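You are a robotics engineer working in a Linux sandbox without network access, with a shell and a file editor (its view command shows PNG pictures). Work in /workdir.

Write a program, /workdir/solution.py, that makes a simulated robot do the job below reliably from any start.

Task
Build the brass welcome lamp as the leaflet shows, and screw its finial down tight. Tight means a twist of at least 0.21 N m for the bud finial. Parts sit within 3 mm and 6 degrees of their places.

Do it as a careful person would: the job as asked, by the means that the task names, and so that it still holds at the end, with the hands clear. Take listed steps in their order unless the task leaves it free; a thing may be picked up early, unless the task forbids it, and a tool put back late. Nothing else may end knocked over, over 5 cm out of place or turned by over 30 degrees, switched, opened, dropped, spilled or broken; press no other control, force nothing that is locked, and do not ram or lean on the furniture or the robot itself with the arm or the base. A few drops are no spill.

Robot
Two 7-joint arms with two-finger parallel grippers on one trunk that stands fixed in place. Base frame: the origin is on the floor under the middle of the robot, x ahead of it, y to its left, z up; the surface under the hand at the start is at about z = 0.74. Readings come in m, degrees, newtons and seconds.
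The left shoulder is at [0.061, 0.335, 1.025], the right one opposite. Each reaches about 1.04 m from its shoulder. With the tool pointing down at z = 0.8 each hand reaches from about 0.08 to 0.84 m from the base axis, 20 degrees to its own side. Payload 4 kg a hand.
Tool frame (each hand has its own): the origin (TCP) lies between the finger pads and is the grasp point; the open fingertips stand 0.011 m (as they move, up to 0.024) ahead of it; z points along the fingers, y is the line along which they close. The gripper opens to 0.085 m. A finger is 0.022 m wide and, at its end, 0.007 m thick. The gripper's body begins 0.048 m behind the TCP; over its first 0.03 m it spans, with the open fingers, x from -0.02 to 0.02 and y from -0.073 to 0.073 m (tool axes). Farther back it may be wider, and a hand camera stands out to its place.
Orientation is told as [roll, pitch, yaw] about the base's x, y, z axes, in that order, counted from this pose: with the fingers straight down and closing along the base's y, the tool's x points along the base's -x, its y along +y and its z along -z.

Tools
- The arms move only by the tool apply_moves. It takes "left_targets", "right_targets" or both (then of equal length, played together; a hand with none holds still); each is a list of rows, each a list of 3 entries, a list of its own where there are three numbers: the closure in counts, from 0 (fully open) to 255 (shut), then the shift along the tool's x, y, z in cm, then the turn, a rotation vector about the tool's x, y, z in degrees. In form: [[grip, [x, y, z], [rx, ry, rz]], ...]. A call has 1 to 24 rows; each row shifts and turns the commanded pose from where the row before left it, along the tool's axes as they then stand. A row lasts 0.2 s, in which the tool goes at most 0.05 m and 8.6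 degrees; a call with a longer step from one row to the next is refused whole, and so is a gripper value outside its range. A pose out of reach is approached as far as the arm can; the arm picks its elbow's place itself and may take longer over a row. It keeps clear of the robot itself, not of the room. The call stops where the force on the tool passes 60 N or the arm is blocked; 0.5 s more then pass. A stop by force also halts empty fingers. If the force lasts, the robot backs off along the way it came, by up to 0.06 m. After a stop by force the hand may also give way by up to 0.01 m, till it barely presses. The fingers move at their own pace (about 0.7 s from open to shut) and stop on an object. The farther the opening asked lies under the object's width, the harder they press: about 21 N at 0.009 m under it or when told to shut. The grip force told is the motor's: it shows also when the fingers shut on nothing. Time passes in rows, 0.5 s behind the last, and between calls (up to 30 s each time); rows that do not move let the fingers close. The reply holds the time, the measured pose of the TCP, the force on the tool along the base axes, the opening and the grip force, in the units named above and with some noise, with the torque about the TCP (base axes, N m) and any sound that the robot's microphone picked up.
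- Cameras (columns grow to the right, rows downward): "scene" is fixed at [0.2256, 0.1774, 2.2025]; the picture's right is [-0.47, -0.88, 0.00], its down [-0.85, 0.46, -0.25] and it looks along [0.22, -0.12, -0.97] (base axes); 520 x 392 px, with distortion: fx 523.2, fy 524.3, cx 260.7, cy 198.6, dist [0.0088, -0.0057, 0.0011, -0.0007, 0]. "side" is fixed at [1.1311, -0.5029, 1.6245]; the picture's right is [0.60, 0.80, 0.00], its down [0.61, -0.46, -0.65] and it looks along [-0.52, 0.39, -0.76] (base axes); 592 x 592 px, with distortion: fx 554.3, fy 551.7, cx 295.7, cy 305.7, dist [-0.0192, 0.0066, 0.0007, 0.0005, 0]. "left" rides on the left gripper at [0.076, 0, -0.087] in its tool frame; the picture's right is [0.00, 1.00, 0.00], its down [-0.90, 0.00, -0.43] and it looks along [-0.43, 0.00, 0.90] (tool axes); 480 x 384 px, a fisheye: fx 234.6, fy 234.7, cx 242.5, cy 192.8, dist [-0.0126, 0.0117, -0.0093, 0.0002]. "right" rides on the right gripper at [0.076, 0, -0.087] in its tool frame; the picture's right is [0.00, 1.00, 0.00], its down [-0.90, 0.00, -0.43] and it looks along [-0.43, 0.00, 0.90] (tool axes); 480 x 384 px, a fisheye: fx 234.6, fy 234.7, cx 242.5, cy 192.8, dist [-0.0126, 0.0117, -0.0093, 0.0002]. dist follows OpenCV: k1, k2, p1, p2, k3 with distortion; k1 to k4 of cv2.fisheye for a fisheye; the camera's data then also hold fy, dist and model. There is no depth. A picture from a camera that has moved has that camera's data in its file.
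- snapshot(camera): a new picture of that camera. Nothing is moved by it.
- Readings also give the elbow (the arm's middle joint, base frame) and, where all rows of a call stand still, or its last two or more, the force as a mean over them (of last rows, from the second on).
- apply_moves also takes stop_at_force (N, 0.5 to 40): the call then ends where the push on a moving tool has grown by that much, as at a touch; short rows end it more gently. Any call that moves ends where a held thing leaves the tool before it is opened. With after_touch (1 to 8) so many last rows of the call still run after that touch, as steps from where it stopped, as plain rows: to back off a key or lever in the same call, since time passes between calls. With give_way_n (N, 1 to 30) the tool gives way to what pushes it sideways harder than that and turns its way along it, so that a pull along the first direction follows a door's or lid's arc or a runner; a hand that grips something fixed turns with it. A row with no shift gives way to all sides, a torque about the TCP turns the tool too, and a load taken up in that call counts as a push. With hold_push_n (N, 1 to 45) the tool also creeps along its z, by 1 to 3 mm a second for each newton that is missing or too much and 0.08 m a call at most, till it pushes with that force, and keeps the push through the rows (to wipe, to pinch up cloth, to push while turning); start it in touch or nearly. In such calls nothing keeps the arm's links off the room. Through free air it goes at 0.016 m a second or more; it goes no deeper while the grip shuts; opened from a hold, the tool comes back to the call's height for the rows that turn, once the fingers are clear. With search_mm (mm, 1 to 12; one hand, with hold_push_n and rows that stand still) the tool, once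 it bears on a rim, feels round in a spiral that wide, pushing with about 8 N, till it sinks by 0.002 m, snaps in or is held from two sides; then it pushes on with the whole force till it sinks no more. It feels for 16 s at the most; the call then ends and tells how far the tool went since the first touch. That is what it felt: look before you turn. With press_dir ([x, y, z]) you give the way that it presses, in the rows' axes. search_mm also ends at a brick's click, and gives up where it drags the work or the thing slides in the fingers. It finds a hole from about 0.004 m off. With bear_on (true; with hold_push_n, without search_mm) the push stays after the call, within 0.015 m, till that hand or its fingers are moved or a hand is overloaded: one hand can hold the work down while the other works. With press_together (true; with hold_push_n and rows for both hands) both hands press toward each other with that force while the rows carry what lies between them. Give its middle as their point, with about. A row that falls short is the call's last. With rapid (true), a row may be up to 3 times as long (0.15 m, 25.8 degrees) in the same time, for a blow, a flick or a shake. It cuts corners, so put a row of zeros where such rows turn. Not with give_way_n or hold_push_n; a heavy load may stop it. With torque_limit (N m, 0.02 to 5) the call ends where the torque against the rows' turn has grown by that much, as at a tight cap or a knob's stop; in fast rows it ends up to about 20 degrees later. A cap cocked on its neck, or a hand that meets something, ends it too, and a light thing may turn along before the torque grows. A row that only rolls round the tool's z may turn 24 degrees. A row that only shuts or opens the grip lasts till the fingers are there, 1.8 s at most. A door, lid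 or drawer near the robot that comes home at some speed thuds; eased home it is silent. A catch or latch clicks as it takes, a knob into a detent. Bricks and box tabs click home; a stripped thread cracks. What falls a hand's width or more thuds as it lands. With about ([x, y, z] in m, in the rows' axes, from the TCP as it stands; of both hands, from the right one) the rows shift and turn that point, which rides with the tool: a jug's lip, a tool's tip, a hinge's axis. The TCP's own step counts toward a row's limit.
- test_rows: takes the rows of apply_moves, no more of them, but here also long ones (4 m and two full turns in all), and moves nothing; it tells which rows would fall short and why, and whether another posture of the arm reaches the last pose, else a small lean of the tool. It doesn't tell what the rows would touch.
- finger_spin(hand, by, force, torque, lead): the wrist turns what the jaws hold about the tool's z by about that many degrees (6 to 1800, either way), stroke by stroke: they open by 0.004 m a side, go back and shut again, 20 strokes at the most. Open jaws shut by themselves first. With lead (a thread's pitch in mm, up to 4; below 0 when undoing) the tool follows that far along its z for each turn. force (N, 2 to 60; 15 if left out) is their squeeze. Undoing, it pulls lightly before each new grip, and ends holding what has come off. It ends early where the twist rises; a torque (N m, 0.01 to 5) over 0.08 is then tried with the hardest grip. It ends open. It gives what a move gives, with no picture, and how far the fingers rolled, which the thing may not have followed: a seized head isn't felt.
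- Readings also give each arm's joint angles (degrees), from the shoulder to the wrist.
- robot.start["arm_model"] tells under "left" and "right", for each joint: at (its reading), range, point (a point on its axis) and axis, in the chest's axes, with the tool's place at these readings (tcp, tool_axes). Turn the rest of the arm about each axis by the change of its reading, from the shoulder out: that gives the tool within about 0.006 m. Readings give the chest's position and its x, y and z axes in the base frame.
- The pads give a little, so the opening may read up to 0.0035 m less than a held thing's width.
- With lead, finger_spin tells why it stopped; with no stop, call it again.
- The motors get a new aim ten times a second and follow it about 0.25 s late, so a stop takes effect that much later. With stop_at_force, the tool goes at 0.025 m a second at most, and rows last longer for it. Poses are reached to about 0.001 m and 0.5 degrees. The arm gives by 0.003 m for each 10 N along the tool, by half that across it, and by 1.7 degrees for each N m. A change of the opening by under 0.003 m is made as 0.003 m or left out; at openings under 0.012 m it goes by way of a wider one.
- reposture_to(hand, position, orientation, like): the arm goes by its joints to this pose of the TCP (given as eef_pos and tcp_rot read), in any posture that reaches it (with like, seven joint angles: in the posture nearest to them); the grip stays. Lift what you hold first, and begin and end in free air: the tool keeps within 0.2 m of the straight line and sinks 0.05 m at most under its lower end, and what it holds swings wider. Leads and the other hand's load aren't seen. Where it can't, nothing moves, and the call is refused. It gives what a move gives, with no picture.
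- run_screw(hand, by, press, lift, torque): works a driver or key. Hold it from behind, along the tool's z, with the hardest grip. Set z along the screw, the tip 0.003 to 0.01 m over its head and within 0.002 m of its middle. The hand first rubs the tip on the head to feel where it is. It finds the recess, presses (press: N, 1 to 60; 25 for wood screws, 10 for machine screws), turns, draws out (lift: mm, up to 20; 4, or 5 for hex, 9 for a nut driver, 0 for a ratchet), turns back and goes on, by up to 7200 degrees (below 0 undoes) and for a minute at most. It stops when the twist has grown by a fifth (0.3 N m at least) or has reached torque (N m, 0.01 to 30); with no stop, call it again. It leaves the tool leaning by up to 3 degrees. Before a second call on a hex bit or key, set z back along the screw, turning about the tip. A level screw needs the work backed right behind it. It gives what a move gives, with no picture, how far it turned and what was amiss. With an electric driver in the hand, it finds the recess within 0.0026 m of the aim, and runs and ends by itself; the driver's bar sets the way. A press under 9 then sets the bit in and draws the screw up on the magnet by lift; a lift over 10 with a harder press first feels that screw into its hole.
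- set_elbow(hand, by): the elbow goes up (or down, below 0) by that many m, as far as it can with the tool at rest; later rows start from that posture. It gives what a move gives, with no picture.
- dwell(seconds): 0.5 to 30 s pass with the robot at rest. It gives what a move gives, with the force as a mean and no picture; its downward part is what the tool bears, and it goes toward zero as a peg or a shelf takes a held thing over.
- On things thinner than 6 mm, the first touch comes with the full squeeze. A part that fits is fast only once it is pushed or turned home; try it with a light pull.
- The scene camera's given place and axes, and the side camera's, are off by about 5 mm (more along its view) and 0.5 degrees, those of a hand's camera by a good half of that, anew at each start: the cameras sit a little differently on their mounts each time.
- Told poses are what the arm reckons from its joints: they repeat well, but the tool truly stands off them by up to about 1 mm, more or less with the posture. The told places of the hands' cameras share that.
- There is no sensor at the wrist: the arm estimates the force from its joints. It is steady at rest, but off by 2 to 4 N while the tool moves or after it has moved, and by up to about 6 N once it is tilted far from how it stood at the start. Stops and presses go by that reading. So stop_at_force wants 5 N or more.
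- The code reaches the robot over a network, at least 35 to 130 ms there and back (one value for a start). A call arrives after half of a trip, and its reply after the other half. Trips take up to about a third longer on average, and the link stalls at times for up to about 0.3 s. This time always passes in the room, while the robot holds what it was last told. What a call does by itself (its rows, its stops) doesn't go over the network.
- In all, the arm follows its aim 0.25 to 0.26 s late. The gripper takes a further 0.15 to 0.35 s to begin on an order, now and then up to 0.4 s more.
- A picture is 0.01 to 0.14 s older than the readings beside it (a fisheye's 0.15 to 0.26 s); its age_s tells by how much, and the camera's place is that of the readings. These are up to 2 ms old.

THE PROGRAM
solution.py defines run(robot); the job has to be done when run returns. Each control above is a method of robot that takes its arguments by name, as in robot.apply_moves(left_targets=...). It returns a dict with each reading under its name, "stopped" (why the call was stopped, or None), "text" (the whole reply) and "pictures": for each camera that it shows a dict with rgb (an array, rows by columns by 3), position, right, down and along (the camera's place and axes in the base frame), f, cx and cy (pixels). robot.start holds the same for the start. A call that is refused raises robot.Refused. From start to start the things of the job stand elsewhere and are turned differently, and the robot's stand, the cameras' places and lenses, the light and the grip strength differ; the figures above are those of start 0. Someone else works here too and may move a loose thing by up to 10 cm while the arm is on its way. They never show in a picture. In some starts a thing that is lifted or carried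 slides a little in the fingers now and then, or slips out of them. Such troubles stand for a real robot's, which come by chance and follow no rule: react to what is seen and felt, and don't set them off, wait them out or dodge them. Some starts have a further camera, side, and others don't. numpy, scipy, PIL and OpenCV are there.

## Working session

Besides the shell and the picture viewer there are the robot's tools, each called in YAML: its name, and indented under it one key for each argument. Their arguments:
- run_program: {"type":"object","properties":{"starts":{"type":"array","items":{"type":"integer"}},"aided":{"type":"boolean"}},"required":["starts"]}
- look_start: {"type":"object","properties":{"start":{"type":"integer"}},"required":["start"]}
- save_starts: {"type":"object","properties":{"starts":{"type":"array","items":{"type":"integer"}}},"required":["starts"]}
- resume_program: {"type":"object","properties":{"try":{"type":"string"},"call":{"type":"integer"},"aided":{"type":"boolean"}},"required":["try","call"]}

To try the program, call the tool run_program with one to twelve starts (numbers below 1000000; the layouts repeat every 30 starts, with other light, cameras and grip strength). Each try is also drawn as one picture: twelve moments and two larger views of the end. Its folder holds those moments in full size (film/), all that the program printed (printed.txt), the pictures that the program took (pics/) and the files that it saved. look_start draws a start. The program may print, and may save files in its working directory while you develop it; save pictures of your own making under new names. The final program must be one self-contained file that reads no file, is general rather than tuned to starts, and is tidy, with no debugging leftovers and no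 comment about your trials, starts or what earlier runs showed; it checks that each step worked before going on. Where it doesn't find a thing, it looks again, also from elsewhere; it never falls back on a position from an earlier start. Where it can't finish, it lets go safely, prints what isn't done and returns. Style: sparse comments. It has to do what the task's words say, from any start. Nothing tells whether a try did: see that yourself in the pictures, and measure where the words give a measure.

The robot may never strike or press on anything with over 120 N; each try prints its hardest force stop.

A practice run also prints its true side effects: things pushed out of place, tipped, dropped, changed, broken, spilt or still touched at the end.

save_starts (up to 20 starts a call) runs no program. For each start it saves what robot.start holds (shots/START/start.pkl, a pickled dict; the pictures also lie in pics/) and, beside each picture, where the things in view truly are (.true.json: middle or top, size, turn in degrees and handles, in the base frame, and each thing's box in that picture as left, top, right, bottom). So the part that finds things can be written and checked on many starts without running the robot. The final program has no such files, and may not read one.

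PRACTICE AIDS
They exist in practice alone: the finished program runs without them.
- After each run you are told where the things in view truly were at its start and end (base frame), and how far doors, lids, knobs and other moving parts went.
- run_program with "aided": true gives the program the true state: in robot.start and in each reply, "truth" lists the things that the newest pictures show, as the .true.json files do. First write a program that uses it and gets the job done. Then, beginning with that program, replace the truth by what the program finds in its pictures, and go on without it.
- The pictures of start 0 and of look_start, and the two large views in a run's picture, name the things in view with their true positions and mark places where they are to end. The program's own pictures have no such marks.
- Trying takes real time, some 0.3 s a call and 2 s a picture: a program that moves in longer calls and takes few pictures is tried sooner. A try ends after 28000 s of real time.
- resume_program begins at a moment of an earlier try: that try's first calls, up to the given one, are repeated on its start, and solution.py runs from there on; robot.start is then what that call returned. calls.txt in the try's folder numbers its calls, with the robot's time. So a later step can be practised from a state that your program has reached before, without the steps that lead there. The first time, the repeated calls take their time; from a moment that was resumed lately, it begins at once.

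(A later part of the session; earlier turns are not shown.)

```bash
cd /workdir; sed -n 1,560p solution.py
```

```text
"""Builds the brass welcome lamp. Lengths are in mm, angles in degrees, poses are 4x4 matrices."""
import collections
import contextlib
import copy
import functools
import itertools
import math

import cv2
import numpy as np
from scipy import ndimage
from scipy.linalg import block_diag
from scipy.spatial import cKDTree
from scipy.spatial.transform import Rotation

TABLE = 740.0
X, Y, Z = np.eye(3)


# ---------------------------------------------------------------- geometry

def shift(*offset):
    pose = np.eye(4)
    pose[:3, 3] = np.ravel(offset)
    return pose


def turn(axis, angle):
    pose = np.eye(4)
    pose[:3, :3] = cv2.Rodrigues(np.asarray(axis, float) * math.radians(angle))[0]
    return pose


def inverse(pose):
    back = np.eye(4)
    back[:3, :3] = pose[:3, :3].T
    back[:3, 3] = -pose[:3, :3].T @ pose[:3, 3]
    return back


def carry(pose, points):
    return np.asarray(points) @ pose[:3, :3].T + pose[:3, 3]


def uncarry(pose, points):
    return (np.asarray(points) - pose[:3, 3]) @ pose[:3, :3]


def length(vectors):
    return np.sqrt(np.einsum('...i,...i', vectors, vectors))


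def unit(vectors):
    return vectors / (length(vectors)[..., None] + 1e-12)


def heading(vector):
    return math.degrees(math.atan2(vector[1], vector[0]))


def wrap(angle, period=360.0):
    return (angle + period / 2) % period - period / 2


def angle_between(a, b):
    return math.degrees(math.acos(np.clip(unit(a) @ unit(b), -1, 1)))


def rotation_of(pose):
    return np.degrees(Rotation.from_matrix(pose[:3, :3]).as_rotvec())


def nudged(pose, step, pivot):
    """The pose shifted by step[:3] and turned by step[3:] about the pivot, in the outer axes."""
    return shift(pivot + step[:3]) @ turn(step[3:], 1) @ shift(-pivot) @ pose


def step_between(old, new, centre):
    return np.r_[carry(new, centre) - carry(old, centre), rotation_of(new @ inverse(old))]


def box_distance(points, low, high):
    gap = np.maximum(low - points, points - high)
    return length(np.maximum(gap, 0)) + np.minimum(gap.max(-1), 0)


def lattice(low, high, spacing):
    axes = [np.linspace(a, b, int((b - a) / spacing) + 2) for a, b in zip(low, high)]
    return np.stack(np.meshgrid(*axes), -1).reshape(-1, len(axes))


def between(start, end, step=25.0, winding=0):
    """Poses on the straight way to the end; the turn is split into a tilt and a twist about the vertical."""
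    axes, change = shift(-start[:3, 3]) @ start, end @ inverse(start)
    _, _, z, w = Rotation.from_matrix(change[:3, :3]).as_quat()
    twist = wrap(2 * math.degrees(math.atan2(z, w)))
    tilt = rotation_of(turn(Z, -twist) @ change)
    twist -= math.copysign(360, twist) * winding
    way = end[:3, 3] - start[:3, 3]
    count = math.ceil(max(length(way) / step, math.hypot(twist, length(tilt)) / min(8.0, step), 0.1))
    return [shift(start[:3, 3] + share * way) @ turn(Z, share * twist) @ turn(tilt, share) @ axes
            for share in np.arange(1, count + 1) / count]


# ---------------------------------------------------------------- shapes of the things

class Outline:
    """A closed anticlockwise polygon with a table of signed distances to it."""
    CELL, RIM = 0.25, 10.0

    def __init__(self, corners):
        self.corners = np.array(corners, float)
        self.low = self.corners.min(0) - self.RIM
        self.high = self.corners.max(0) + self.RIM
        axes = [np.arange(a, b + 2 * self.CELL, self.CELL) for a, b in zip(self.low, self.high)]
        grid = np.stack(np.meshgrid(*axes, indexing='ij'), -1)
        nearest, inside = np.full(grid.shape[:2], 1e9), np.zeros(grid.shape[:2], bool)
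        for a, b in zip(self.corners, np.roll(self.corners, -1, 0)):
            side, offset = b - a, grid - a
            if max(abs(a[0]), abs(b[0])) > 0.02:
                part = np.clip(offset @ side / (side @ side), 0, 1)
                nearest = np.minimum(nearest, length(offset - part[..., None] * side))
            if side[1]:
                crosses = (a[1] > grid[..., 1]) != (b[1] > grid[..., 1])
                inside ^= crosses & (offset[..., 0] < offset[..., 1] * side[0] / side[1])
        self.table = np.where(inside, -nearest, nearest).astype(np.float32)

    def distance(self, u, v):
        cu, cv = np.clip(u, self.low[0], self.high[0]), np.clip(v, self.low[1], self.high[1])
        i = ((cu - self.low[0]) / self.CELL + 0.5).astype(int)
        j = ((cv - self.low[1]) / self.CELL + 0.5).astype(int)
        return self.table[i, j] + np.hypot(u - cu, v - cv)


class Turned:
    """A body of revolution about z; a corner's third number is the depth of the lobes there."""

    def __init__(self, profile, lobes=0, x=0.0):
        self.profile = np.array([(*corner, 0)[:3] for corner in profile], float)
        self.lobes, self.x = lobes, x
        self.outline = Outline(self.profile[:, :2])

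    def distance(self, points):
        x, y = points[..., 0] - self.x, points[..., 1]
        radius = np.hypot(x, y)
        if self.lobes:
            plain = self.profile[self.profile[:, 2] == 0, 0].max()
            outer, _, depth = self.profile[self.profile[:, 0].argmax()]
            radius = radius - np.cos(self.lobes * np.arctan2(y, x)) * np.interp(radius, (plain, outer), (0, depth))
        return self.outline.distance(radius, points[..., 2])

    def rings(self, count):
        angle = np.arange(count) * 2 * np.pi / count
        radius = self.profile[:, :1] + self.profile[:, 2:] * np.cos(self.lobes * angle)
        height = np.broadcast_to(self.profile[:, 1:2], radius.shape)
        return np.stack([self.x + radius * np.cos(angle), radius * np.sin(angle), height], -1)

    def edges(self):
        """Both ends of each mesh edge and the normals of the two faces that meet in it."""
        grid = self.rings(96 if self.profile[:, 0].max() > 35 else 48)
        onward, around = np.roll(grid, -1, 0), np.roll(grid, -1, 1)
        normal = unit(np.cross(around - onward, np.roll(around, -1, 0) - grid))
        both = ([grid, around, np.roll(normal, 1, 0), normal], [onward, grid, np.roll(normal, 1, 1), normal])
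        edges = np.concatenate([np.stack(part, 2).reshape(-1, 4, 3) for part in both])
        return edges[np.hypot(edges[:, :2, 0] - self.x, edges[:, :2, 1]).max(1) > 0.1]


class Slab:
    """A polygon in x and z drawn out along y."""

    def __init__(self, corners, width, y=0.0):
        self.outline, self.width, self.y = Outline(corners), width, y

    def distance(self, points):
        flat = self.outline.distance(points[..., 0], points[..., 2])
        across = np.abs(points[..., 1] - self.y) - self.width / 2
        return np.hypot(np.maximum(flat, 0), np.maximum(across, 0)) + np.minimum(np.maximum(flat, across), 0)

    def edges(self):
        corner = np.insert(self.outline.corners, 1, self.y, 1)
        onward, half = np.roll(corner, -1, 0), Y * self.width / 2
        normal = unit(np.cross(Y, onward - corner))
        face = np.broadcast_to(Y, normal.shape)
        parts = ([corner + half, onward + half, normal, face], [onward - half, corner - half, normal, -face],
                 [corner - half, corner + half, np.roll(normal, 1, 0), normal])
        return np.concatenate([np.stack(part, 1) for part in parts])


class Shape:
    """Solids, the ways they rest on a table (roll, pitch), and the turn about z that changes nothing."""

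    def __init__(self, name, solids, rests=((0, 0),), period=0.0, marks=()):
        self.name, self.solids, self.period = name, solids, period
        edges = np.concatenate([solid.edges() for solid in solids])
        edges = np.concatenate([edges, np.reshape(marks, (-1, 4, 3))])
        pieces = np.ceil(length(edges[:, 1] - edges[:, 0]) / 2.6).astype(int)
        share = np.concatenate([(np.arange(n) + 0.5) / n for n in pieces])[:, None]
        edges, pieces = np.repeat(edges, pieces, 0), np.repeat(pieces, pieces)
        points = edges[:, 0] + share * (edges[:, 1] - edges[:, 0])
        bare = self.distance(points) > -0.3
        self.points, self.faces = points[bare], edges[bare, 2:]
        self.along = ((edges[:, 1] - edges[:, 0]) / pieces[:, None])[bare]
        self.sharp = np.einsum('ni,ni->n', self.faces[:, 0], self.faces[:, 1]) < 0.55
        self.brass = (np.hypot(*self.points[:, :2].T) > BORE + 0.5) | (period == 360)
        self.low, self.high = self.points.min(0), self.points.max(0)
        self.centre = (self.low + self.high) / 2
        self.radius = length(self.points - self.centre).max()
        self.skin = self.sample_skin(max(3.0, self.radius / 35))
        self.rests = [self.lying(turn(Y, pitch) @ turn(X, roll)) for roll, pitch in rests]

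    def distance(self, points):
        return np.min([solid.distance(points) for solid in self.solids], 0)

    def sample_skin(self, spacing):
        grid = lattice(self.low, self.high, spacing)
        points = np.concatenate([self.points, grid[np.abs(self.distance(grid) + 0.7) < 1.0]])
        return points[np.unique(np.floor(points / spacing), axis=0, return_index=True)[1]]

    def lying(self, tilt):
        """The pose with that tilt whose lowest point is at height 0 and whose centre is over the origin."""
        centre = carry(tilt, self.centre)
        return shift(-centre[0], -centre[1], -carry(tilt, self.points)[:, 2].min()) @ tilt


def sleeve(profile, lobes=0):
    return Turned([(BORE, 0), *profile, (BORE, profile[-1][1])], lobes)


def pitched(*angles):
    return [(0, angle) for angle in angles]


def slot_rims():
    corners = [(SLOT_AT + a * SLOT_LENGTH / 2, b * SLOT_WIDTH / 2, HUB_DECK)
               for a, b in ((-1, -1), (1, -1), (1, 1), (-1, 1))]
    rims = [carry(turn(Z, angle), corners) for angle in range(0, 360, 60)]
    return [(a, b, Z, unit(np.cross(Z, b - a))) for rim in rims for a, b in zip(rim, np.roll(rim, -1, 0))]


AXIS = 0.01
BORE = 4.5
ROD_RADIUS, ROD_TOP, PITCH, FOOT_DECK = 4.0, 236.0, 1.0, 28.0
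HUB_DECK, SLOT_AT, SLOT_LENGTH, SLOT_WIDTH = 17.5, 26.5, 15.0, 7.6
TENON_HEIGHT, TENON_DEPTH, ARM_WIDTH = 20.6, 13.5, 6.6
PEG_AT, PAD_TOP = 62.2, 28.0

FOOT = Shape('foot', [
    Turned([(AXIS, 0), (65.7, 0), (65.7, 4.8), (58.5, 7.9), (57.5, 15), (25, 22.7), (25, FOOT_DECK),
            (AXIS, FOOT_DECK)]),
    Turned([(AXIS, 20), (ROD_RADIUS, 20), (ROD_RADIUS, ROD_TOP - 1), (3, ROD_TOP), (AXIS, ROD_TOP)])])
BELL = Shape('bell sleeve', [sleeve([(22.5, 0), (22.8, 8.4), (16.6, 14.5), (11.6, 27.2), (14.6, 31), (14.8, 35)])],
             pitched(0, 12, 107, 180))
LARGE_DISH = Shape('large dish', [sleeve([(13, 0), (47, 0.8), (60, 4.3), (70.5, 11.2, 2.9), (68.9, 11.5, 2.9), (58, 7),
                                          (44, 3.5), (13, 3), (13, 18)], 16)], pitched(0, 180), 22.5)
BALL = Shape('ball sleeve', [sleeve([(13, 0), (13, 4), (10.1, 6), (19.2, 13.6), (19.2, 26.4), (10.1, 34), (13, 36),
                                     (13, 40)])], pitched(0, 67, 90))
HUB = Shape('hub', [sleeve([(37, 0), (37, 2), (39, 7), (39, 14), (37.7, HUB_DECK), (13.8, HUB_DECK), (13.8, 25)])],
            pitched(0, 90, 180), 60, slot_rims())
CAP = Shape('hub cap', [sleeve([(31.3, 0), (31.5, 7.6), (17.5, 10.8), (13.8, 14)])], pitched(0, 90, 180))
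SPOOL = Shape('spool sleeve', [sleeve([(14, 0), (14, 4), (9, 7.2), (9, 19.4), (11.7, 21), (11.7, 24.6), (9, 26.2),
                                       (9, 38.4), (14, 41.6), (14, 45.6)])], pitched(0, 90))
SMALL_DISH = Shape('small dish', [sleeve([(13, 0), (31, 1.5), (40.5, 7), (44.3, 14.6, 2.1), (43, 14.8, 2.1), (38, 9),
                                          (28, 4.5), (13, 3.5), (13, 19.7)], 6)], pitched(0, 180), 60)
FINIAL = Shape('finial', [Turned([(4, 0), (14, 0), (14, 3.2), (10.8, 3.4), (16.1, 12), (15.8, 22.8), (4, 37.5),
                                  (0.7, 48), (AXIS, 48), (AXIS, 14), (4, 14)])], pitched(0, 90, 127))
CUP = Shape('oil cup', [Turned([(3.7, 0), (10.8, 0), (10.8, 2.5), (7.8, 5.5), (8.5, 9.8), (18, 15.4), (19.4, 26),
                                (17.7, 26), (16.5, 17), (8, 14), (AXIS, 14), (AXIS, 11), (3.7, 11)])],
            pitched(0, 63, 85, 180))
ARM = Shape('arm', [
    Slab([(-6.8, 0), (6.8, 0), (6.8, TENON_DEPTH), (12.6, TENON_DEPTH), (26.4, 21.6), (31.6, 23.4), (58, 17.9),
          (58, 26), (39, 32), (29.4, 33.3), (25.9, 31.8), (13, 20.6), (-6.8, 20.6)], ARM_WIDTH),
    Turned([(AXIS, 16.3), (5.5, 16.5), (10.2, 23), (11, PAD_TOP), (2.6, PAD_TOP), (2.4, 36), (1.5, 37), (AXIS, 37)],
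           x=PEG_AT)], ((0, 16), (90, -6), (-90, -6)), 360)
RACK = Shape('rack', [Slab([(-50, 0), (50, 0), (50, 6), (40, 6), (40, 24), (24, 24), (24, 6), (-16.5, 6), (-16.5, 20),
                            (-50, 20)], 240)], period=360)
LEAFLET = Shape('leaflet', [Slab([(0, 0), (190, 0), (165, 258), (157, 258)], 424)], period=360)
PAD = [(-11, -40), (11, -40), (11, 7), (9.8, 9.7), (7, 10.9), (-7, 10.9), (-9.8, 9.7), (-11, 7)]
PAD_BACK = [(-7.5, -40), (7.5, -40), (7.5, 2), (-7.5, 2)]
FINGERS = Shape('open fingers', [Slab(corners, width, side * y) for side in (-1, 1)
                                 for corners, width, y in ((PAD, 6.6, 45.95), (PAD_BACK, 10, 50.8))])
KIT = {FOOT: 1, BELL: 1, LARGE_DISH: 1, BALL: 1, HUB: 1, ARM: 6, CAP: 1, SPOOL: 1, SMALL_DISH: 1, FINIAL: 1, CUP: 6}


# ---------------------------------------------------------------- the hand's own shape

FULL_OPENING = 85.3


def tip_depth(opening):
    return math.sqrt(57.15 ** 2 - (opening / 2 - 5.35) ** 2) - 32.4


@functools.cache
class Gripper:
    """The hand as boxes in the tool frame, each with the room that it should be given."""

    def __init__(self, opening):
        tip, side = tip_depth(opening), opening / 2
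        paired = [((-11, side, tip - 38), (11, side + 7.5, tip), 0),
                  ((-9, side + 3, tip - 38), (9, side + 14, tip - 5), 0),
                  ((-18, side + 2, tip - 52), (18, side + 17, tip - 33), 1),
                  ((-18, 8, -70), (18, side * 0.3 + 62, tip - 44), 1)]
        boxes = paired + [((a, -e, c), (d, -b, f), room) for (a, b, c), (d, e, f), room in paired]
        boxes += [((-20, -45, -100), (20, 45, -48), 2), ((-38, -38, -170), (38, 38, -80), 2),
                  ((-54, -16, -118), (-30, 16, -82), 2), ((-46, -46, -330), (46, 46, -140), 6),
                  ((38, -46, -172), (82, 46, -138), 5), ((38, -16, -140), (99, 16, -92), 3),
                  ((64, -16, -100), (92, 16, -82), 3)]
        self.lows, self.highs, self.room = (np.array(column, float) for column in zip(*boxes))
        self.corners = np.array([list(itertools.product(*zip(*box))) for box in zip(self.lows, self.highs)])
        self.centre, self.radius = np.array([0, 0, -150.0]), 200.0

    def distance(self, points):
        return box_distance(points[..., None, :], self.lows, self.highs).min(-1)

    def skin(self):
        points = np.concatenate([lattice(low, high, 7.0) for low, high in zip(self.lows, self.highs)])
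        return points[self.distance(points) > -0.5]

    def hides(self, points, eye, margin):
        """Which of these tool frame points lie behind the fingers, seen from the eye."""
        reach = 1 / (points - eye + 1e-9)[:, None]
        a, b = (self.lows[:9] - margin - eye) * reach, (self.highs[:9] + margin - eye) * reach
        enters, leaves = np.minimum(a, b).max(-1), np.maximum(a, b).min(-1)
        return ((enters < leaves) & (enters < 1) & (leaves > 0)).any(1)


def gripper(opening):
    return Gripper(round(2 * opening) / 2)


# ---------------------------------------------------------------- pictures

BRASS_HUE = 0.155


def colour_maps(rgb):
    """How yellow and how red each pixel is, whatever its brightness."""
    smooth = cv2.GaussianBlur(np.asarray(rgb, np.float32), (0, 0), 0.8)
    total = smooth.sum(-1) + 20
    return smooth @ np.float32([-0.24, 1, -0.76]) / total, (smooth[..., 0] - smooth[..., 2]) / total


class Camera:
    """A hand's camera: its place in the tool frame as told and as calibrated, and how it renders colours."""

    def __init__(self, picture, tool):
        pose = shift(np.array(picture['position']) * 1000)
        left, _, right = np.linalg.svd(np.array([picture['right'], picture['down'], picture['along']]).T)
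        pose[:3, :3] = left @ right
        self.told = self.pose = inverse(tool) @ pose
        self.focal = np.array([picture['f'], picture['fy']])
        self.middle = np.array([picture['cx'], picture['cy']])
        self.distortion = np.r_[picture['dist'][::-1], 1]
        self.size = np.array(np.shape(picture['rgb'])[1::-1])
        self.table_hue, self.saturation = 0.0, 1.0

    def balance(self, pictures):
        """Learns the hues of the table and of brass from pictures that show both."""
        hues = []
        for rgb in pictures:
            hue, red = colour_maps(rgb)
            hues.append(hue[(red > 0.03) & (rgb.mean(-1) > 50)])
        hues = np.concatenate(hues)
        self.table_hue = np.median(hues)
        hues = hues - self.table_hue
        self.saturation = np.median(hues[hues > 0.65 * np.percentile(hues, 99.5)]) / BRASS_HUE


class View:
    """A fisheye picture with the tool's pose, the fingers and what they held when it was taken."""

    def __init__(self, rgb, camera, tool, fingers, held=None):
        self.rgb, self.camera, self.tool, self.fingers, self.held = rgb, camera, tool, fingers, held

    def colours(self):
        hue, red = colour_maps(self.rgb)
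        return (hue - self.camera.table_hue) / self.camera.saturation, red / self.camera.saturation

    def maps(self):
        """Brightness, yellowness, and how much each pixel looks like brass."""
        rgb = cv2.GaussianBlur(self.rgb.astype(np.float32), (0, 0), 0.55)
        brass = np.clip((self.colours[0] - 0.04) / 0.075, 0, 1)
        return np.dstack([rgb.mean(-1), rgb @ np.float32([-0.36, 1.5, -1.14]), brass]).astype(np.float32)

    @property
    def eye(self):
        return carry(self.tool, self.camera.pose[:3, 3])

    def in_tool_frame(self):
        view = copy.copy(self)
        view.maps, view.tool, view.held = self.maps, np.eye(4), None
        return view

    def project(self, points):
        camera = self.camera
        local = uncarry(self.tool @ camera.pose, points)
        aside = np.hypot(local[..., 0], local[..., 1]) + 1e-9
        angle = np.arctan2(aside, local[..., 2])
        bent = angle * np.polyval(camera.distortion, angle * angle)
        return local[..., :2] * (bent / aside)[..., None] * camera.focal + camera.middle

    def sees(self, points, margin=2.0):
        pixels = self.project(points)
        shown = ((pixels >= 3) & (pixels <= self.camera.size - 4)).all(-1)
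        shown &= length(pixels - self.camera.middle) < 1.02 * self.camera.focal[0]
        eye = self.camera.pose[:3, 3]
        if self.fingers:
            shown[shown] = ~self.fingers.hides(uncarry(self.tool, points[shown]), eye, margin)
        if self.held:
            local = uncarry(self.tool, points[shown])
            shown[shown] = ~self.held.pierced(local, unit(eye - local), -margin)
        return shown


def read(image, pixels, smooth=cv2.INTER_LINEAR):
    return cv2.remap(image, pixels.astype(np.float32), None, smooth, borderMode=cv2.BORDER_REPLICATE)


# ---------------------------------------------------------------- fitting shapes to edges

RESTING = np.array([20, 20, 0.4, 0.2, 0.2, 30])
LYING = np.array([20, 20, 0.8, 6, 6, 30])
LOOSE = np.array([20, 20, 8, 15, 15, 30.0])


class Thing:
    """A shape at a pose; spread is how far off its shift and turn may be, firm a way along which it is known."""

    def __init__(self, shape, pose, spread=RESTING, firm=np.zeros(3)):
        self.shape, self.pose, self.spread, self.firm, self.score = shape, pose, spread, firm, 0.0

    @property
    def centre(self):
        return carry(self.pose, self.shape.centre)

    @property
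    def stiffness(self):
        """How firmly a fit holds on to the present pose; a round thing never spins."""
        spin = self.pose[:3, 2] * (self.shape.period == 0)
        return np.diag(self.spread ** -2.0) + block_diag(np.outer(self.firm, self.firm), 100 * np.outer(spin, spin))

    def distance(self, points):
        return self.shape.distance(uncarry(self.pose, points))

    def pierced(self, starts, ways, depth, far=math.inf):
        """Which rays of that length get at least that deep into the thing."""
        middle = np.einsum('ni,ni->n', self.centre - starts, ways)
        miss = length(starts + ways * middle[:, None] - self.centre)
        half = np.sqrt(np.maximum((self.shape.radius + 1) ** 2 - miss ** 2, 0))
        at, end = np.maximum(middle - half, 0), np.minimum(middle + half, far)
        hit, going = np.zeros(len(starts), bool), np.flatnonzero(end > at)
        starts, ways = uncarry(self.pose, starts), ways @ self.pose[:3, :3]
        while len(going):
            steps = at[going, None] + 1.1 * np.arange(6)
            gap = self.shape.distance(starts[going, None] + ways[going, None] * steps[..., None])
            hit[going] = gap.min(1) < -depth
            at[going] = steps[:, -1] + np.maximum(gap[:, -1] * 0.8, 1.1)
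            going = going[~hit[going] & (at[going] < end[going])]
        return hit


class Edges:
    """The edges of a thing that one view should show, and where the picture has them."""

    def __init__(self, thing, view, others=(), creases=True, keep=None, most=260):
        self.thing, self.view = thing, view
        shape = thing.shape
        ways = unit(uncarry(thing.pose, view.eye) - shape.points)
        front = np.einsum('nki,ni->nk', shape.faces, ways) > 0
        contour = front[:, 0] != front[:, 1]
        chosen = contour | (creases & shape.sharp & front.all(1))
        if keep is not None:
            chosen &= keep(shape.points)
        index = np.flatnonzero(chosen)
        span = length(np.cross(shape.along[index], ways[index]))
        index = index[span > 0.3 * length(shape.along[index])]
        index = index[view.sees(carry(thing.pose, shape.points[index]), 1.5)]
        stride = len(index) // (2 * most) + 1
        index = index[::stride]
        points = carry(thing.pose, shape.points[index])
        ways = unit(view.eye - points)
        across = unit(np.cross(shape.along[index] @ thing.pose[:3, :3].T, ways))
        outward = shape.faces[index].sum(1) @ thing.pose[:3, :3].T
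        across *= np.where(np.einsum('ni,ni->n', across, outward) < 0, -1, 1)[:, None]
        shown = ~thing.pierced(points + 1.5 * ways + 0.15 * unit(outward), ways, 0.2)
        for other in others:
            if other is not thing:
                shown &= ~other.pierced(points + 3 * ways, ways, -0.6, length(view.eye - points))
        self.index, points, ways, across = index[shown], points[shown], ways[shown], across[shown]
        self.across = across @ thing.pose[:3, :3]
        self.outer = (contour & shape.brass)[self.index] & ~thing.pierced(points + 1.2 * across, -ways, 0.0)
        for other in others:
            if not creases and other is not thing and other.shape in KIT:
                self.outer &= ~other.pierced(points + 1.2 * across, -ways, 0.0)
        pixels = length(np.cross(shape.along[self.index] @ thing.pose[:3, :3].T, ways)) * stride
        self.span = np.minimum(pixels * view.camera.focal[0] / length(view.eye - points), 4.0)

    def measure(self, reach, by_colour=False):
        """Sets the offset in pixels of each edge, its weight, and the pixels per mm across it."""
        pose, view = self.thing.pose, self.view
        self.points = carry(pose, self.thing.shape.points[self.index])
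        across = self.across @ pose[:3, :3].T
        self.pixels = view.project(self.points)
        tangent = unit(view.project(self.points + 0.1 * self.thing.shape.along[self.index] @ pose[:3, :3].T)
                       - self.pixels)
        self.normal = np.stack([tangent[:, 1], -tangent[:, 0]], 1)
        gain = np.einsum('ni,ni->n', view.project(self.points + 0.1 * across) - self.pixels, self.normal) / 0.1
        self.normal *= np.sign(gain)[:, None]
        self.gain = across * np.abs(gain)[:, None]
        self.offset, found = find_edges(view.maps, self.pixels, self.normal, reach, self.outer, by_colour)
        self.weight = self.span * found * (self.outer if by_colour else np.where(self.outer, 1.0, 0.6))

    def slopes(self, pivot):
        return np.hstack([self.gain, np.cross(self.points - pivot, self.gain) * math.radians(1)])

    def robust_weight(self, offset, scale):
        """Weights that ignore stray matches; a whole view is never trusted beyond about 0.3 pixels."""
        weight = self.weight * np.maximum(1 - (offset / scale) ** 2, 0) ** 2
        return weight * 25 / (25 + self.span.sum())


def find_edges(maps, pixels, normals, reach, outer, by_colour):
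    if not len(pixels):
        return np.zeros(0), np.zeros(0)
    steps = np.arange(-math.ceil(2 * reach) - 2, math.ceil(2 * reach) + 3) * 0.5
    profile = read(maps, pixels[:, None] + normals[:, None] * steps[:, None], cv2.INTER_CUBIC)
    slope, steps = profile[:, 2:] - profile[:, :-2], steps[1:-1]
    if by_colour:
        response = np.maximum(-slope[..., 2], 0) * 40
    else:
        response = np.hypot(slope[..., 0], slope[..., 1])
        response *= np.where(outer[:, None] & (slope[..., 2] > 0.08), 0.3, 1)
    inner = response[:, 1:-1]
    peak = (inner >= response[:, :-2]) & (inner > response[:, 2:])
    best = (np.sqrt(inner) * peak * np.exp(-0.5 * (steps[1:-1] / reach) ** 2)).argmax(1)
    rows = np.arange(len(pixels))
    before, top, after = (response[rows, best + k] for k in range(3))
    offset = steps[best + 1] + 0.25 * (before - after) / np.minimum(before - 2 * top + after, -1e-6)
    found = peak[rows, best] * np.clip((top - 2.5) / 6, 0, 1)
    return np.where(found > 0, offset, 0), found


def align(thing, edges, reach, prior, by_colour=False):
    """One robust least squares step of the thing's pose toward the edges found."""
    for part in edges:
        part.measure(reach, by_colour)
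    pivot = thing.centre
    slopes = [part.slopes(pivot) for part in edges]
    pull = step_between(thing.pose, prior, thing.shape.centre)
    step, stiffness = np.zeros(6), thing.stiffness
    for scale in np.array([2.0, 1.3, 0.9, 0.7]) * reach:
        matrix, vector = stiffness, stiffness @ pull
        for part, slope in zip(edges, slopes):
            weight = part.robust_weight(part.offset - slope @ step, max(scale, 1.0))
            matrix, vector = matrix + (slope.T * weight) @ slope, vector + (slope.T * weight) @ part.offset
        step = np.linalg.solve(matrix, vector)
    thing.pose = nudged(thing.pose, step, pivot)
```

```bash
cd /workdir; sed -n 561,1100p solution.py
```

```text
def agreement(edges, tolerance, by_colour=False):
    """The share of the expected edges that the pictures show in the right place."""
    hits = expected = 0.0
    for part in edges:
        part.measure(2 * tolerance, by_colour)
        hits += part.weight @ np.exp(-0.5 * (part.offset / tolerance) ** 2)
        expected += part.span @ (part.outer if by_colour else np.where(part.outer, 1.0, 0.6))
    return hits / (expected + 10)


def fit(thing, views, others=(), coarse=(), fine=(2.5, 1.5, 1.5), keep=None):
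    """Moves the thing onto its edges, first by colour alone, and tells how well they agree."""
    prior = thing.pose
    for reaches, by_colour in ((coarse, True), (fine, False)):
        for count, reach in enumerate(reaches):
            if count % 2 == 0:
                edges = [Edges(thing, view, others, not by_colour, keep) for view in views]
            align(thing, edges, reach, prior, by_colour)
    return agreement(edges, 0.8, not fine)


# ---------------------------------------------------------------- calibrating a hand's camera

MOUNT_SPREAD = np.array([4, 4, 4, 0.3, 0.3, 0.3])


def finger_view(views):
    """One view in the tool frame that shows the open fingers, dark and grey, against the mean of all backgrounds."""
    view = views[0].in_tool_frame()
    ground = np.mean([each.maps[..., 0] * (1 + 8 * each.colours[1]) for each in views], 0)
    view.maps, view.fingers = np.dstack([ground / -60] * 3).astype(np.float32), None
    return view


def calibrate(views, things, reaches):
    """Adjusts the cameras' places on the hands and the things' poses together."""
    cameras = list(dict.fromkeys(view.camera for view in views))
    fingers = Thing(FINGERS, np.eye(4), np.full(6, 0.01))
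    finger_views = [finger_view([view for view in views if view.camera is camera]) for camera in cameras]
    things = [*things, fingers]
    bodies = things + cameras
    column = {body: 6 * k + np.arange(6) for k, body in enumerate(bodies)}
    priors = [thing.pose for thing in things] + [camera.told for camera in cameras]
    centres = [thing.shape.centre for thing in things] + [np.zeros(3)] * len(cameras)
    stiffness = block_diag(*(thing.stiffness for thing in things), *[np.diag(MOUNT_SPREAD ** -2.0)] * len(cameras))
    for reach in reaches:
        parts = [Edges(thing, view, things[:-1]) for thing in things[:-1] for view in best_views(thing, views, 7)]
        parts += [Edges(fingers, view, creases=False, keep=lambda p: p[:, 2] > -22) for view in finger_views]
        blocks = []
        for part in parts:
            part.measure(reach, part.thing is fingers)
            axes, back = part.view.tool[:3, :3], -part.slopes(part.view.eye)
            slope = np.hstack([part.slopes(part.thing.centre), back[:, :3] @ axes, back[:, 3:] @ axes])
            blocks.append((part, slope, np.r_[column[part.thing], column[part.view.camera]]))
        pull = np.concatenate([step_between(body.pose, prior, centre)
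                               for body, prior, centre in zip(bodies, priors, centres)])
        step = np.zeros(len(pull))
        for scale in np.array([2.0, 1.3, 0.9, 0.7]) * reach:
            matrix, vector = stiffness.copy(), stiffness @ pull
            for part, slope, index in blocks:
                weight = part.robust_weight(part.offset - slope @ step[index], max(scale, 1.0))
                matrix[np.ix_(index, index)] += (slope.T * weight) @ slope
                vector[index] += (slope.T * weight) @ part.offset
            step = np.linalg.solve(matrix, vector)
        for body, centre in zip(bodies, centres):
            body.pose = nudged(body.pose, step[column[body]], carry(body.pose, centre))


# ---------------------------------------------------------------- finding the things on the table

CELL = 3.0
GRID = np.stack(np.meshgrid(np.arange(250, 1060, CELL), np.arange(-690, 690, CELL), indexing='ij'), -1)
LEVELS = TABLE + np.arange(3, 48, 4)


def best_views(thing, views, count):
    views = [view for view in views if view.sees(thing.centre[None], 0)[0]]
    return sorted(views, key=lambda view: length(view.eye - thing.centre))[:count]


def is_table(view):
    hue, red = view.colours
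    return (red > 0.035) & (hue < 0.03)


def is_paper(view):
    return (view.colours[1] < 0.02) & (view.maps[..., 0] > 70)


def is_wood(view):
    hue, red = view.colours
    return (red > 0.06) & (hue > 0.03) & (hue < 0.095)


def is_brass(view):
    return ndimage.binary_fill_holes(view.colours[0] > 0.09)


def votes(views, columns, levels, tests, blockers=()):
    """How many views see each column, and how many of them pass each test at each level."""
    seen, passed = np.zeros(len(columns)), np.zeros((len(tests), len(columns), len(levels)))
    for view in views:
        index = np.flatnonzero(length(columns - view.eye[:2]) < 1.25 * (view.eye[2] - TABLE))
        for level in {levels[0], levels[-1]}:
            index = index[view.sees(np.insert(columns[index], 2, level, 1), 3.0)]
        for blocker in blockers:
            points = np.insert(columns[index], 2, levels.mean(), 1)
            index = index[~blocker.pierced(points, unit(view.eye - points), -8.0)]
        points = np.stack([np.insert(columns[index], 2, level, 1) for level in levels], 1)
        u, v = np.clip(view.project(points) + 0.5, 0, view.camera.size - 1).astype(int).transpose(2, 0, 1)
        seen[index] += 1
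        for count, test in zip(passed, tests):
            count[index] += test(view)[v, u]
    return seen, passed


def largest(mask):
    labels, count = ndimage.label(mask)
    return labels == 1 + np.argmax(np.bincount(labels.ravel(), minlength=2)[1:]) if count else mask


def find_leaflet(likeness):
    """The leaflet, if there is one, by its lower edge and corners on a map of how much the table looks like paper."""
    cells, matches = np.stack(np.mgrid[-50:51, -85:86], -1) * CELL, []
    for yaw in range(-20, 21):
        x, y = np.moveaxis(cells @ turn(Z, yaw)[:2, :2], -1, 0)
        gap = np.maximum(-x, np.abs(y) - LEAFLET.high[1])
        pattern = np.float32(np.sign(-gap) * (np.abs(gap) < 15) * (x < 45))
        _, score, _, (j, i) = cv2.minMaxLoc(cv2.filter2D(likeness, -1, pattern / np.abs(pattern).sum()))
        matches.append((score, yaw, i, j))
    score, yaw, i, j = max(matches)
    return [Thing(LEAFLET, shift(*GRID[i, j], TABLE) @ turn(Z, yaw))] if score > 0.4 else []


def find_rack(pose, views):
    """The rack near that pose, placed by its row of dark slots."""
    views = best_views(Thing(RACK, pose), views, 6)
    slots = [(-33, y, 20) for y in range(-100, 101, 40)]
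    wood = [(-33, y, 20) for y in (-114, -80, -40, 0, 40, 80, 114)] + [(32, y, 24) for y in (-110, 0, 110)]
    poses = [pose @ turn(Z, half + yaw) @ shift(*offset, 0) for half in (0, 180) for yaw in range(-6, 7, 2)
             for offset in lattice((-33, -24), (33, 24), 3.0)]
    points = np.array([carry(pose, slots + wood) for pose in poses])
    light = sum(read(view.maps, view.project(points))[..., 0] for view in views)
    pose = poses[np.argmax(light[:, len(slots):].mean(1) - light[:, :len(slots)].mean(1))]
    racks = Thing(RACK, pose), Thing(RACK, pose @ shift(-66 * X) @ turn(Z, 180))
    return max(racks, key=lambda rack: fit(rack, views, fine=(4, 2.5, 1.5)))


def find_furniture(views):
    """The table's low and high corner, and the leaflet and the rack on it."""
    columns = GRID.reshape(-1, 2)
    seen, passed = votes(views, columns, TABLE + np.array([2.0, 18.0]), (is_table, is_paper, is_wood, is_brass))
    table, paper, wood, brass = (passed / np.maximum(seen, 2)[:, None]).reshape(4, *GRID.shape[:2], 2)
    top = largest(ndimage.binary_opening(table[..., 0] > 0.5, iterations=2))
    top &= ndimage.binary_opening(table[..., 0] > 0.85, iterations=3)
    xs, ys = (np.flatnonzero(top.sum(axis) >= 0.4 * top.sum(axis).max()) for axis in (1, 0))
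    low, high = GRID[xs[0], ys[0]], GRID[xs[-1], ys[-1]]
    inside = ((GRID > low + 15) & (GRID < high - 15)).all(-1)
    things = find_leaflet(np.where(inside, paper[..., 0] - table[..., 0], -1))
    board = largest(ndimage.binary_opening(inside & (wood[..., 1] + brass[..., 1] > 0.7)
                                           & ndimage.binary_closing(wood[..., 1] > 0.5, iterations=5), iterations=7))
    if board.sum() * CELL ** 2 > 8000:
        centre, (first, second), yaw = cv2.minAreaRect(GRID[board].astype(np.float32))
        things.append(find_rack(shift(*centre, TABLE) @ turn(Z, yaw + 90 * (first > second)), views))
    return low, high, things


def footprint(shape, rest, yaw):
    cells = np.round(carry(turn(Z, yaw) @ rest, shape.skin[shape.skin[:, 2] < 50])[:, :2] / CELL).astype(int)
    half = np.abs(cells).max() + 1
    image = np.zeros((2 * half + 1,) * 2, bool)
    image[cells[:, 0] + half, cells[:, 1] + half] = True
    return ndimage.binary_fill_holes(image).astype(np.float32)


@functools.cache
def footprints(shape, number):
    upright = abs(shape.rests[number][2, 2]) > 0.99 and shape is not ARM
    yaws = np.arange(0, shape.period or 1, shape.period / 4 or 1) if upright else np.arange(0, 360, 12)
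    return [(yaw, footprint(shape, shape.rests[number], yaw)) for yaw in yaws]


def matches(blob, shape, number, peaks):
    """Where a footprint lies best in the blob, for each yaw: the share of it in the blob, its size, yaw and cell."""
    padded = np.pad(blob, 28).astype(np.float32)
    for yaw, image in footprints(shape, number):
        if blob.sum() > 0.45 * image.sum():
            covered = ndimage.uniform_filter(cv2.matchTemplate(padded, image, cv2.TM_CCORR), 3)
            for _ in range(peaks):
                _, most, _, (j, i) = cv2.minMaxLoc(covered)
                yield most / image.sum(), image.sum(), yaw, np.array([i, j]) + len(image) // 2 - 28
                cv2.circle(covered, (j, i), 6, 0, -1)


def guesses(blob, origin, shapes, thorough):
    """Shapes and resting poses whose footprints are much like the blob or, if thorough, like any part of it."""
    found = []
    for shape in shapes:
        for number, rest in enumerate(shape.rests):
            tries = sorted(matches(blob, shape, number, 3 if thorough else 1), key=lambda match: -match[0])
            if thorough:
                tries = [match for match in tries if match[0] > max(0.75 * tries[0][0], 0.4)]
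                tries = tries[:12] if shape is ARM else [match for match in tries if match[2] % 24 == 0]
            elif len(tries) > 4:
                tries = tries[:1] + [match for match in tries if abs(wrap(match[2] - tries[0][2])) > 100][:1]
            spread = LYING if thorough and abs(rest[2, 2]) < 0.9 else RESTING
            for share, size, yaw, cell in tries:
                pose = shift(*origin + cell * CELL, TABLE) @ turn(Z, yaw) @ rest
                found.append((share / (blob.sum() / size + 1 - share), Thing(shape, pose, spread)))
    found.sort(key=lambda entry: -entry[0])
    if thorough:
        return [thing for _, thing in found[:100]]
    return [thing for rank, (score, thing) in enumerate(found)
            if score > 0.6 * found[0][0] and (rank < 14 or thing.pose[2, 2] > 0.99)]


def raised(thing, others):
    """Ways in which a part could lie on or in the rack instead of flat on the table."""
    rack = next((other for other in others if other.shape is RACK), None)
    if rack is None or rack.distance(carry(thing.pose, thing.shape.skin)).min() > -1.5:
        return [thing]
    across, options = unit(np.cross(Z, thing.pose[:3, 0] + 1e-6 * X)), []
    pitch, roll = across * (15 if thing.shape is ARM else 35), np.cross(across, Z) * 35
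    for tip in (0 * pitch, pitch, -pitch, roll, -roll):
        pose = nudged(thing.pose, np.r_[0, 0, 0, tip], thing.centre)
        points = carry(pose, thing.shape.skin)
        lift = next(up for up in np.arange(TABLE - points[:, 2].min(), 60, 1.5)
                    if rack.distance(points + up * Z).min() > -1.5)
        options.append(Thing(thing.shape, shift(lift * Z) @ pose, LOOSE))
    return options


def brass_map(views, low, high, furniture, lamp):
    """The cells of the grid over which there is something of brass, other than the lamp."""
    region = ((GRID > low - 14) & (GRID < high + 14)).all(-1)
    for thing in (*furniture, *lamp):
        if thing.shape is not RACK:
            region &= thing.distance(np.insert(GRID, 2, TABLE + 3, -1)) > 3
    seen, (brass, table) = votes(views, GRID[region], LEVELS, (is_brass, is_table), lamp)
    mask = np.zeros(GRID.shape[:2], bool)
    mask[region] = ((seen[:, None] >= 2) & (brass >= 0.7 * seen[:, None]) & (table <= 0.15 * seen[:, None])).any(1)
    return mask


def find_parts(views, low, high, furniture, wanted, lamp=(), missed=()):
    """The loose parts that these views show, the plain ones first; wanted tells how many of each shape there can be."""
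    mask, parts = brass_map(views, low, high, furniture, lamp), []
    racks = [thing for thing in furniture if thing.shape is RACK]
    for thorough, least in ((False, 0.58), (False, 0.5), (True, 0.55), (True, 0.45), (True, 0.35)):
        left = collections.Counter(wanted) - collections.Counter(part.shape for part in parts)
        labels, _ = ndimage.label(ndimage.binary_closing(mask, np.ones((2, 2))), np.ones((3, 3)))
        scored = []
        for number, box in enumerate(ndimage.find_objects(labels), 1):
            blob = ndimage.binary_fill_holes(labels[box] == number)
            if blob.sum() * CELL ** 2 > 220:
                flat = guesses(blob, GRID[box][0, 0], left, thorough)
                options = [option for thing in flat for option in raised(thing, racks)]
                scored += likeliest(options, views, [*racks, *lamp, *parts], thorough)
        scored = [(score * credit(thing, lamp, missed), thing) for score, thing in scored]
        for score, thing in sorted(scored, key=lambda entry: -entry[0]):
            if score > least and left[thing.shape] and not any(clash(thing, part) for part in parts):
                left[thing.shape] -= 1
                thing.score, thing.pose = score, levelled(thing)
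                parts.append(thing)
                mask[mask] = ~under(thing, GRID[mask])
    for part in parts:
        second_look(part, views, [*racks, *lamp, *parts])
    return parts


def second_look(part, views, others):
    """Tries all other ways of lying for a part that fits poorly, and tells whether one has taken its place."""
    shape, place, others = part.shape, shift(*part.centre[:2], TABLE), [other for other in others if other is not part]
    present = max((score for score, _ in likeliest([Thing(shape, part.pose, part.spread)], views, others, True)),
                  default=1)
    if present > 0.72:
        return False
    flat = [Thing(shape, place @ turn(Z, yaw) @ rest, LYING if abs(rest[2, 2]) < 0.9 else RESTING)
            for number, rest in enumerate(shape.rests) for yaw, _ in footprints(shape, number)[::2]]
    options = [option for thing in flat for option in raised(thing, others)]
    score, best = max(likeliest(options, views, others, True), key=lambda entry: entry[0], default=(0, None))
    if score < max(present + 0.05, 0.5):
        return False
    part.pose, part.spread = levelled(best), best.spread
    return True


def likeliest(options, views, others, thorough):
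    """Those of a blob's options that fit nearly as well as the best, with their scores."""
    views = best_views(options[0], views, 6) if options else []
    if len(views) < 2:
        return []
    others = [other for other in others if length(other.centre - options[0].centre) < other.shape.radius + 130]
    scored = [(fit(thing, views, others, coarse=(5, 3, 2), fine=()), thing) for thing in options]
    if thorough:
        scored.sort(key=lambda entry: -entry[0])
        scored = [((score + 2 * fit(thing, views, others)) / 3, thing) for score, thing in scored[:14]]
    else:
        scored = [(score * plausibility(thing, views), thing) for score, thing in scored]
    best = max(score for score, _ in scored)
    return [(score, thing) for score, thing in scored if score > 0.8 * best]


def plausibility(thing, views):
    """A weight for the way the thing lies and, for a cup, for whether its wick shows."""
    upright = thing.pose[2, 2] > 0.9
    if thing.shape is CUP and upright:
        wick = [read(view.maps, view.project(carry(thing.pose, [[19 * Z]])))[0, 0] for view in views[:3]]
        return 1.3 if np.median([brass < 0.6 and light > 60 for light, _, brass in wick]) else 0.75
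    return 1.0 if thing.shape is ARM or (thing.shape is FINIAL) != upright else 0.88


def credit(thing, lamp, missed):
    """A weight against a part that reaches into the lamp, or that close looks have failed to find in that place."""
    misses = sum(other.shape is thing.shape and length(other.centre - thing.centre) < 25 for other in missed)
    return 0.75 ** min(misses, 2) * (0.55 if any(clash(part, thing) for part in lamp) else 1)


def levelled(thing):
    """The thing's pose, not sunk into the table and, if it is round and leans, spun so that its y axis is level."""
    up, lowest = thing.pose[2, :3], carry(thing.pose, thing.shape.points)[:, 2].min()
    pose = shift(max(TABLE - 0.5 - lowest, 0) * Z) @ thing.pose
    return pose if thing.shape is ARM or abs(up[2]) > 0.95 else pose @ turn(Z, heading(-up))


def clash(first, second):
    gap = length(first.centre - second.centre)
    near = gap < first.shape.radius + second.shape.radius
    return gap < 12 or (near and first.distance(carry(second.pose, second.shape.skin)).min() < -2.5)


def under(thing, columns):
    levels = np.arange(TABLE, TABLE + 60, 3.0)
    return np.min([thing.distance(np.insert(columns, 2, level, -1)) for level in levels], 0) < 7


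# ---------------------------------------------------------------- moving a hand

DOWN = np.diag([-1.0, 1, -1, 1])
UPPER_ARM, FOREARM, WRIST = 420.8, 314.3, 309.5
MID_RANGE = np.array([0, 0, 0, 81.2, 0, 61, 0])
HALF_RANGE = np.array([95, 180, 1, 57.7, 120, 49, 158])
LEVERS = np.array([13, 13, 0, 10, 5.5, 5.5, 5])


class Setback(Exception):
    """A step went wrong in a way that a fresh look may mend."""


def tilt_of(tool):
    return angle_between(tool[:3, 2], -Z)


def above(pose, height):
    return shift(height * Z) @ pose


class Hand:
    def __init__(self, robot, name):
        self.robot, self.name, self.readings = robot, name, robot.start
        self.side = 1 if name == 'left' else -1
        self.shoulder = np.array(robot.start['chest position']) * 1000 + [60, 330 * self.side, 0]
        self.home = shift(380, 480 * self.side, 1110) @ turn(Z, 180) @ DOWN
        self.camera = Camera(robot.start['pictures'][name], self.pose)
        self.asked, self.held, self.grip, self.way_out = self.opening, None, None, None

    def reading(self, name):
        return self.readings[f'{self.name}_{name}']

    @property
    def pose(self):
        roll, pitch, yaw = self.reading('tcp_rot')
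        return shift(np.array(self.reading('eef_pos')) * 1000) @ turn(Z, yaw) @ turn(Y, pitch) @ turn(X, roll) @ DOWN

    @property
    def opening(self):
        return min(self.reading('width') * 1000, FULL_OPENING)

    def posture(self, tool):
        """The joint angles for that pose with the elbow up."""
        way = tool[:3, 3] - WRIST * tool[:3, 2] - self.shoulder
        azimuth, span = heading(way), min(max(math.sqrt(way @ way), 110), 735)
        lean = math.degrees(math.atan2(math.hypot(way[0], way[1]), way[2])
                            - math.acos((UPPER_ARM ** 2 + span ** 2 - FOREARM ** 2) / (2 * UPPER_ARM * span)))
        bend = math.degrees(math.acos((span ** 2 - UPPER_ARM ** 2 - FOREARM ** 2) / (2 * UPPER_ARM * FOREARM)))
        wrist = (turn(Y, -lean - bend) @ turn(Z, -azimuth) @ tool)[:3, :3]
        flex = math.degrees(math.acos(min(wrist[2, 2], 1)))
        return np.array([azimuth, lean, 0, bend, heading(wrist[:2, 2]), flex, heading((wrist[2, 0], -wrist[2, 1]))])

    def tool_at(self, angles):
        azimuth, lean, _, bend, twist, flex, roll = angles
        elbow = shift(self.shoulder) @ turn(Z, azimuth) @ turn(Y, lean) @ shift(UPPER_ARM * Z) @ turn(Y, bend)
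        return elbow @ shift(FOREARM * Z) @ turn(Z, twist) @ turn(Y, flex) @ turn(Z, roll - 180) @ shift(WRIST * Z)

    def strain(self, tool):
        """About 0 in the middle of the joints' ranges, 1 and more near their ends, infinite beyond."""
        if length(tool[:3, 3] - WRIST * tool[:3, 2] - self.shoulder) > 721:
            return math.inf
        angles = self.posture(tool)
        if (np.abs(angles - MID_RANGE) > HALF_RANGE).any():
            return math.inf
        return (((angles - MID_RANGE) / (0.95 * HALF_RANGE)) ** 4).sum()

    def reaches(self, poses):
        return all(self.strain(pose) < math.inf for pose in poses)

    def forearm(self, tool):
        """Points along the forearm, in the tool frame."""
        twist, flex, roll = self.posture(tool)[4:]
        way = (turn(Z, 180 - roll) @ turn(Y, -flex))[:3, 2]
        return -WRIST * Z - np.outer((50, 120, 190), way)

    def call(self, control, /, **arguments):
        try:
            self.readings = getattr(self.robot, control)(**arguments)
        except self.robot.Refused as reason:
            raise Setback(f'a move was refused: {reason}') from None
        stopped = self.readings['stopped']
        if self.held and (self.opening < self.grip.width - 5.5 or 'left the tool' in (stopped or '')):
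            self.held = None
            raise Setback(f'the {self.name} hand lost what it held')
        return stopped

    def row(self, start, end):
        step = inverse(start) @ end
        count = round(255 * (1 - np.clip(self.asked / FULL_OPENING, 0, 1)))
        return [count, (step[:3, 3] / 10).tolist(), rotation_of(step).tolist()]

    def send(self, poses, **options):
        poses = [self.pose, *poses]
        rows = [self.row(start, end) for start, end in zip(poses, poses[1:])]
        for first in range(0, len(rows), 24):
            stopped = self.call('apply_moves', **{f'{self.name}_targets': rows[first:first + 24]}, **options)
            if stopped:
                return stopped
        return None

    def follow(self, poses):
        stopped = self.send(poses)
        if not stopped and 5 < length(self.pose[:3, 3] - poses[-1][:3, 3]) < 30:
            stopped = self.send(between(self.pose, poses[-1], 8.0))
        if stopped or length(self.pose[:3, 3] - poses[-1][:3, 3]) > 10:
            raise Setback(f'the {self.name} hand did not get through: {stopped}')

    def move(self, goal, step=25.0):
        self.follow(between(self.pose, goal, step))

    def settle(self, goal, tolerance=0.35):
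        for _ in range(4):
            error = step_between(self.pose, goal, np.zeros(3))
            if length(error[:3]) < tolerance and length(error[3:]) < 0.4:
                break
            self.move(goal, 10.0)

    def come_down(self, goal):
        """Stops just over the goal, in steps that each make good the last one's error."""
        for height, step in ((9, 10.0), (6.5, 3.0), (4.5, 3.0), (2.5, 3.0)):
            self.move(above(goal, height), step)

    def feel(self, goal, force, step):
        """Moves till the goal or a touch, and tells whether there was a touch."""
        return bool(self.send(between(self.pose, goal, step), stop_at_force=force))

    def press_down(self, level):
        """Lowers the held part with no pull to the side, and tells whether it came to rest at about that level."""
        for _ in range(4):
            if self.pose[2, 3] > level + 6:
                self.feel(above(self.pose, level + 4 - self.pose[2, 3]), 9, 5.0)
        for force in (6, 9, 12):
            self.feel(above(self.pose, max(level - 3 - self.pose[2, 3], -10)), force, 0.7)
            if self.pose[2, 3] < level + 1.8:
                break
        return self.pose[2, 3] < level + 2.8

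    def set_opening(self, opening):
        self.asked = opening
        self.send([self.pose])

    def spin(self, angle, torque):
        """Screws what lies between the fingers down by that angle, and tells whether the twist stopped it."""
        stopped = self.call('finger_spin', hand=self.name, by=angle, force=20, torque=torque, lead=PITCH)
        self.asked = self.opening
        return 'twist' in (stopped or '')

    def let_go(self):
        self.held = None
        if self.grip:
            self.set_opening(max(self.grip.opening, self.opening))
        self.grip = None

    def back_out(self):
        """Goes straight to the pose from which the hand came into a tight place."""
        if self.way_out is not None:
            self.move(self.way_out, 8.0 if self.held else 12.0)
        self.way_out = None

    def view(self, rgb, tool):
        return View(rgb, self.camera, tool, gripper(self.opening + 1.5 * bool(self.held)), self.held)

    def look(self):
        self.send([self.pose])
        rgb = np.asarray(self.robot.snapshot(camera=self.name)['pictures'][self.name]['rgb'])
        view = self.view(rgb, self.pose)
        return view

    def straighten(self):
        """Brings the arm home in the posture that the plans assume."""
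        angles = self.posture(self.home) * [-self.side, 1, 1, 1, self.side, 1, self.side]
        self.call('reposture_to', hand=self.name, position=(self.home[:3, 3] / 1000).tolist(),
                  orientation=[0, 0, 180], like=angles.tolist())

    def as_thing(self):
        return Thing(gripper(self.opening), self.pose)


# ---------------------------------------------------------------- keeping clear

FAR = 14.0
CRUISE = TABLE + 110


def table_clearance(tool, opening):
    shape = gripper(opening)
    return (carry(tool, shape.corners)[..., 2].min(1) - shape.room).min() - TABLE


class Obstacles:
    def __init__(self, things):
        self.skins = [carry(thing.pose, thing.shape.skin) for thing in things]
        self.centres = np.array([thing.centre for thing in things]).reshape(-1, 3)
        self.radii = np.array([thing.shape.radius for thing in things])

    def clearance(self, hand, tool, opening, held=None):
        """How far the hand, its forearm and what it holds stay from the things, up to FAR."""
        shape, forearm = gripper(opening), hand.forearm(tool)
        lows, highs = np.r_[shape.lows, forearm - 50], np.r_[shape.highs, forearm + 50]
        room, least = np.r_[shape.room, 5, 5, 5], FAR
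        centres = uncarry(tool, self.centres)
```

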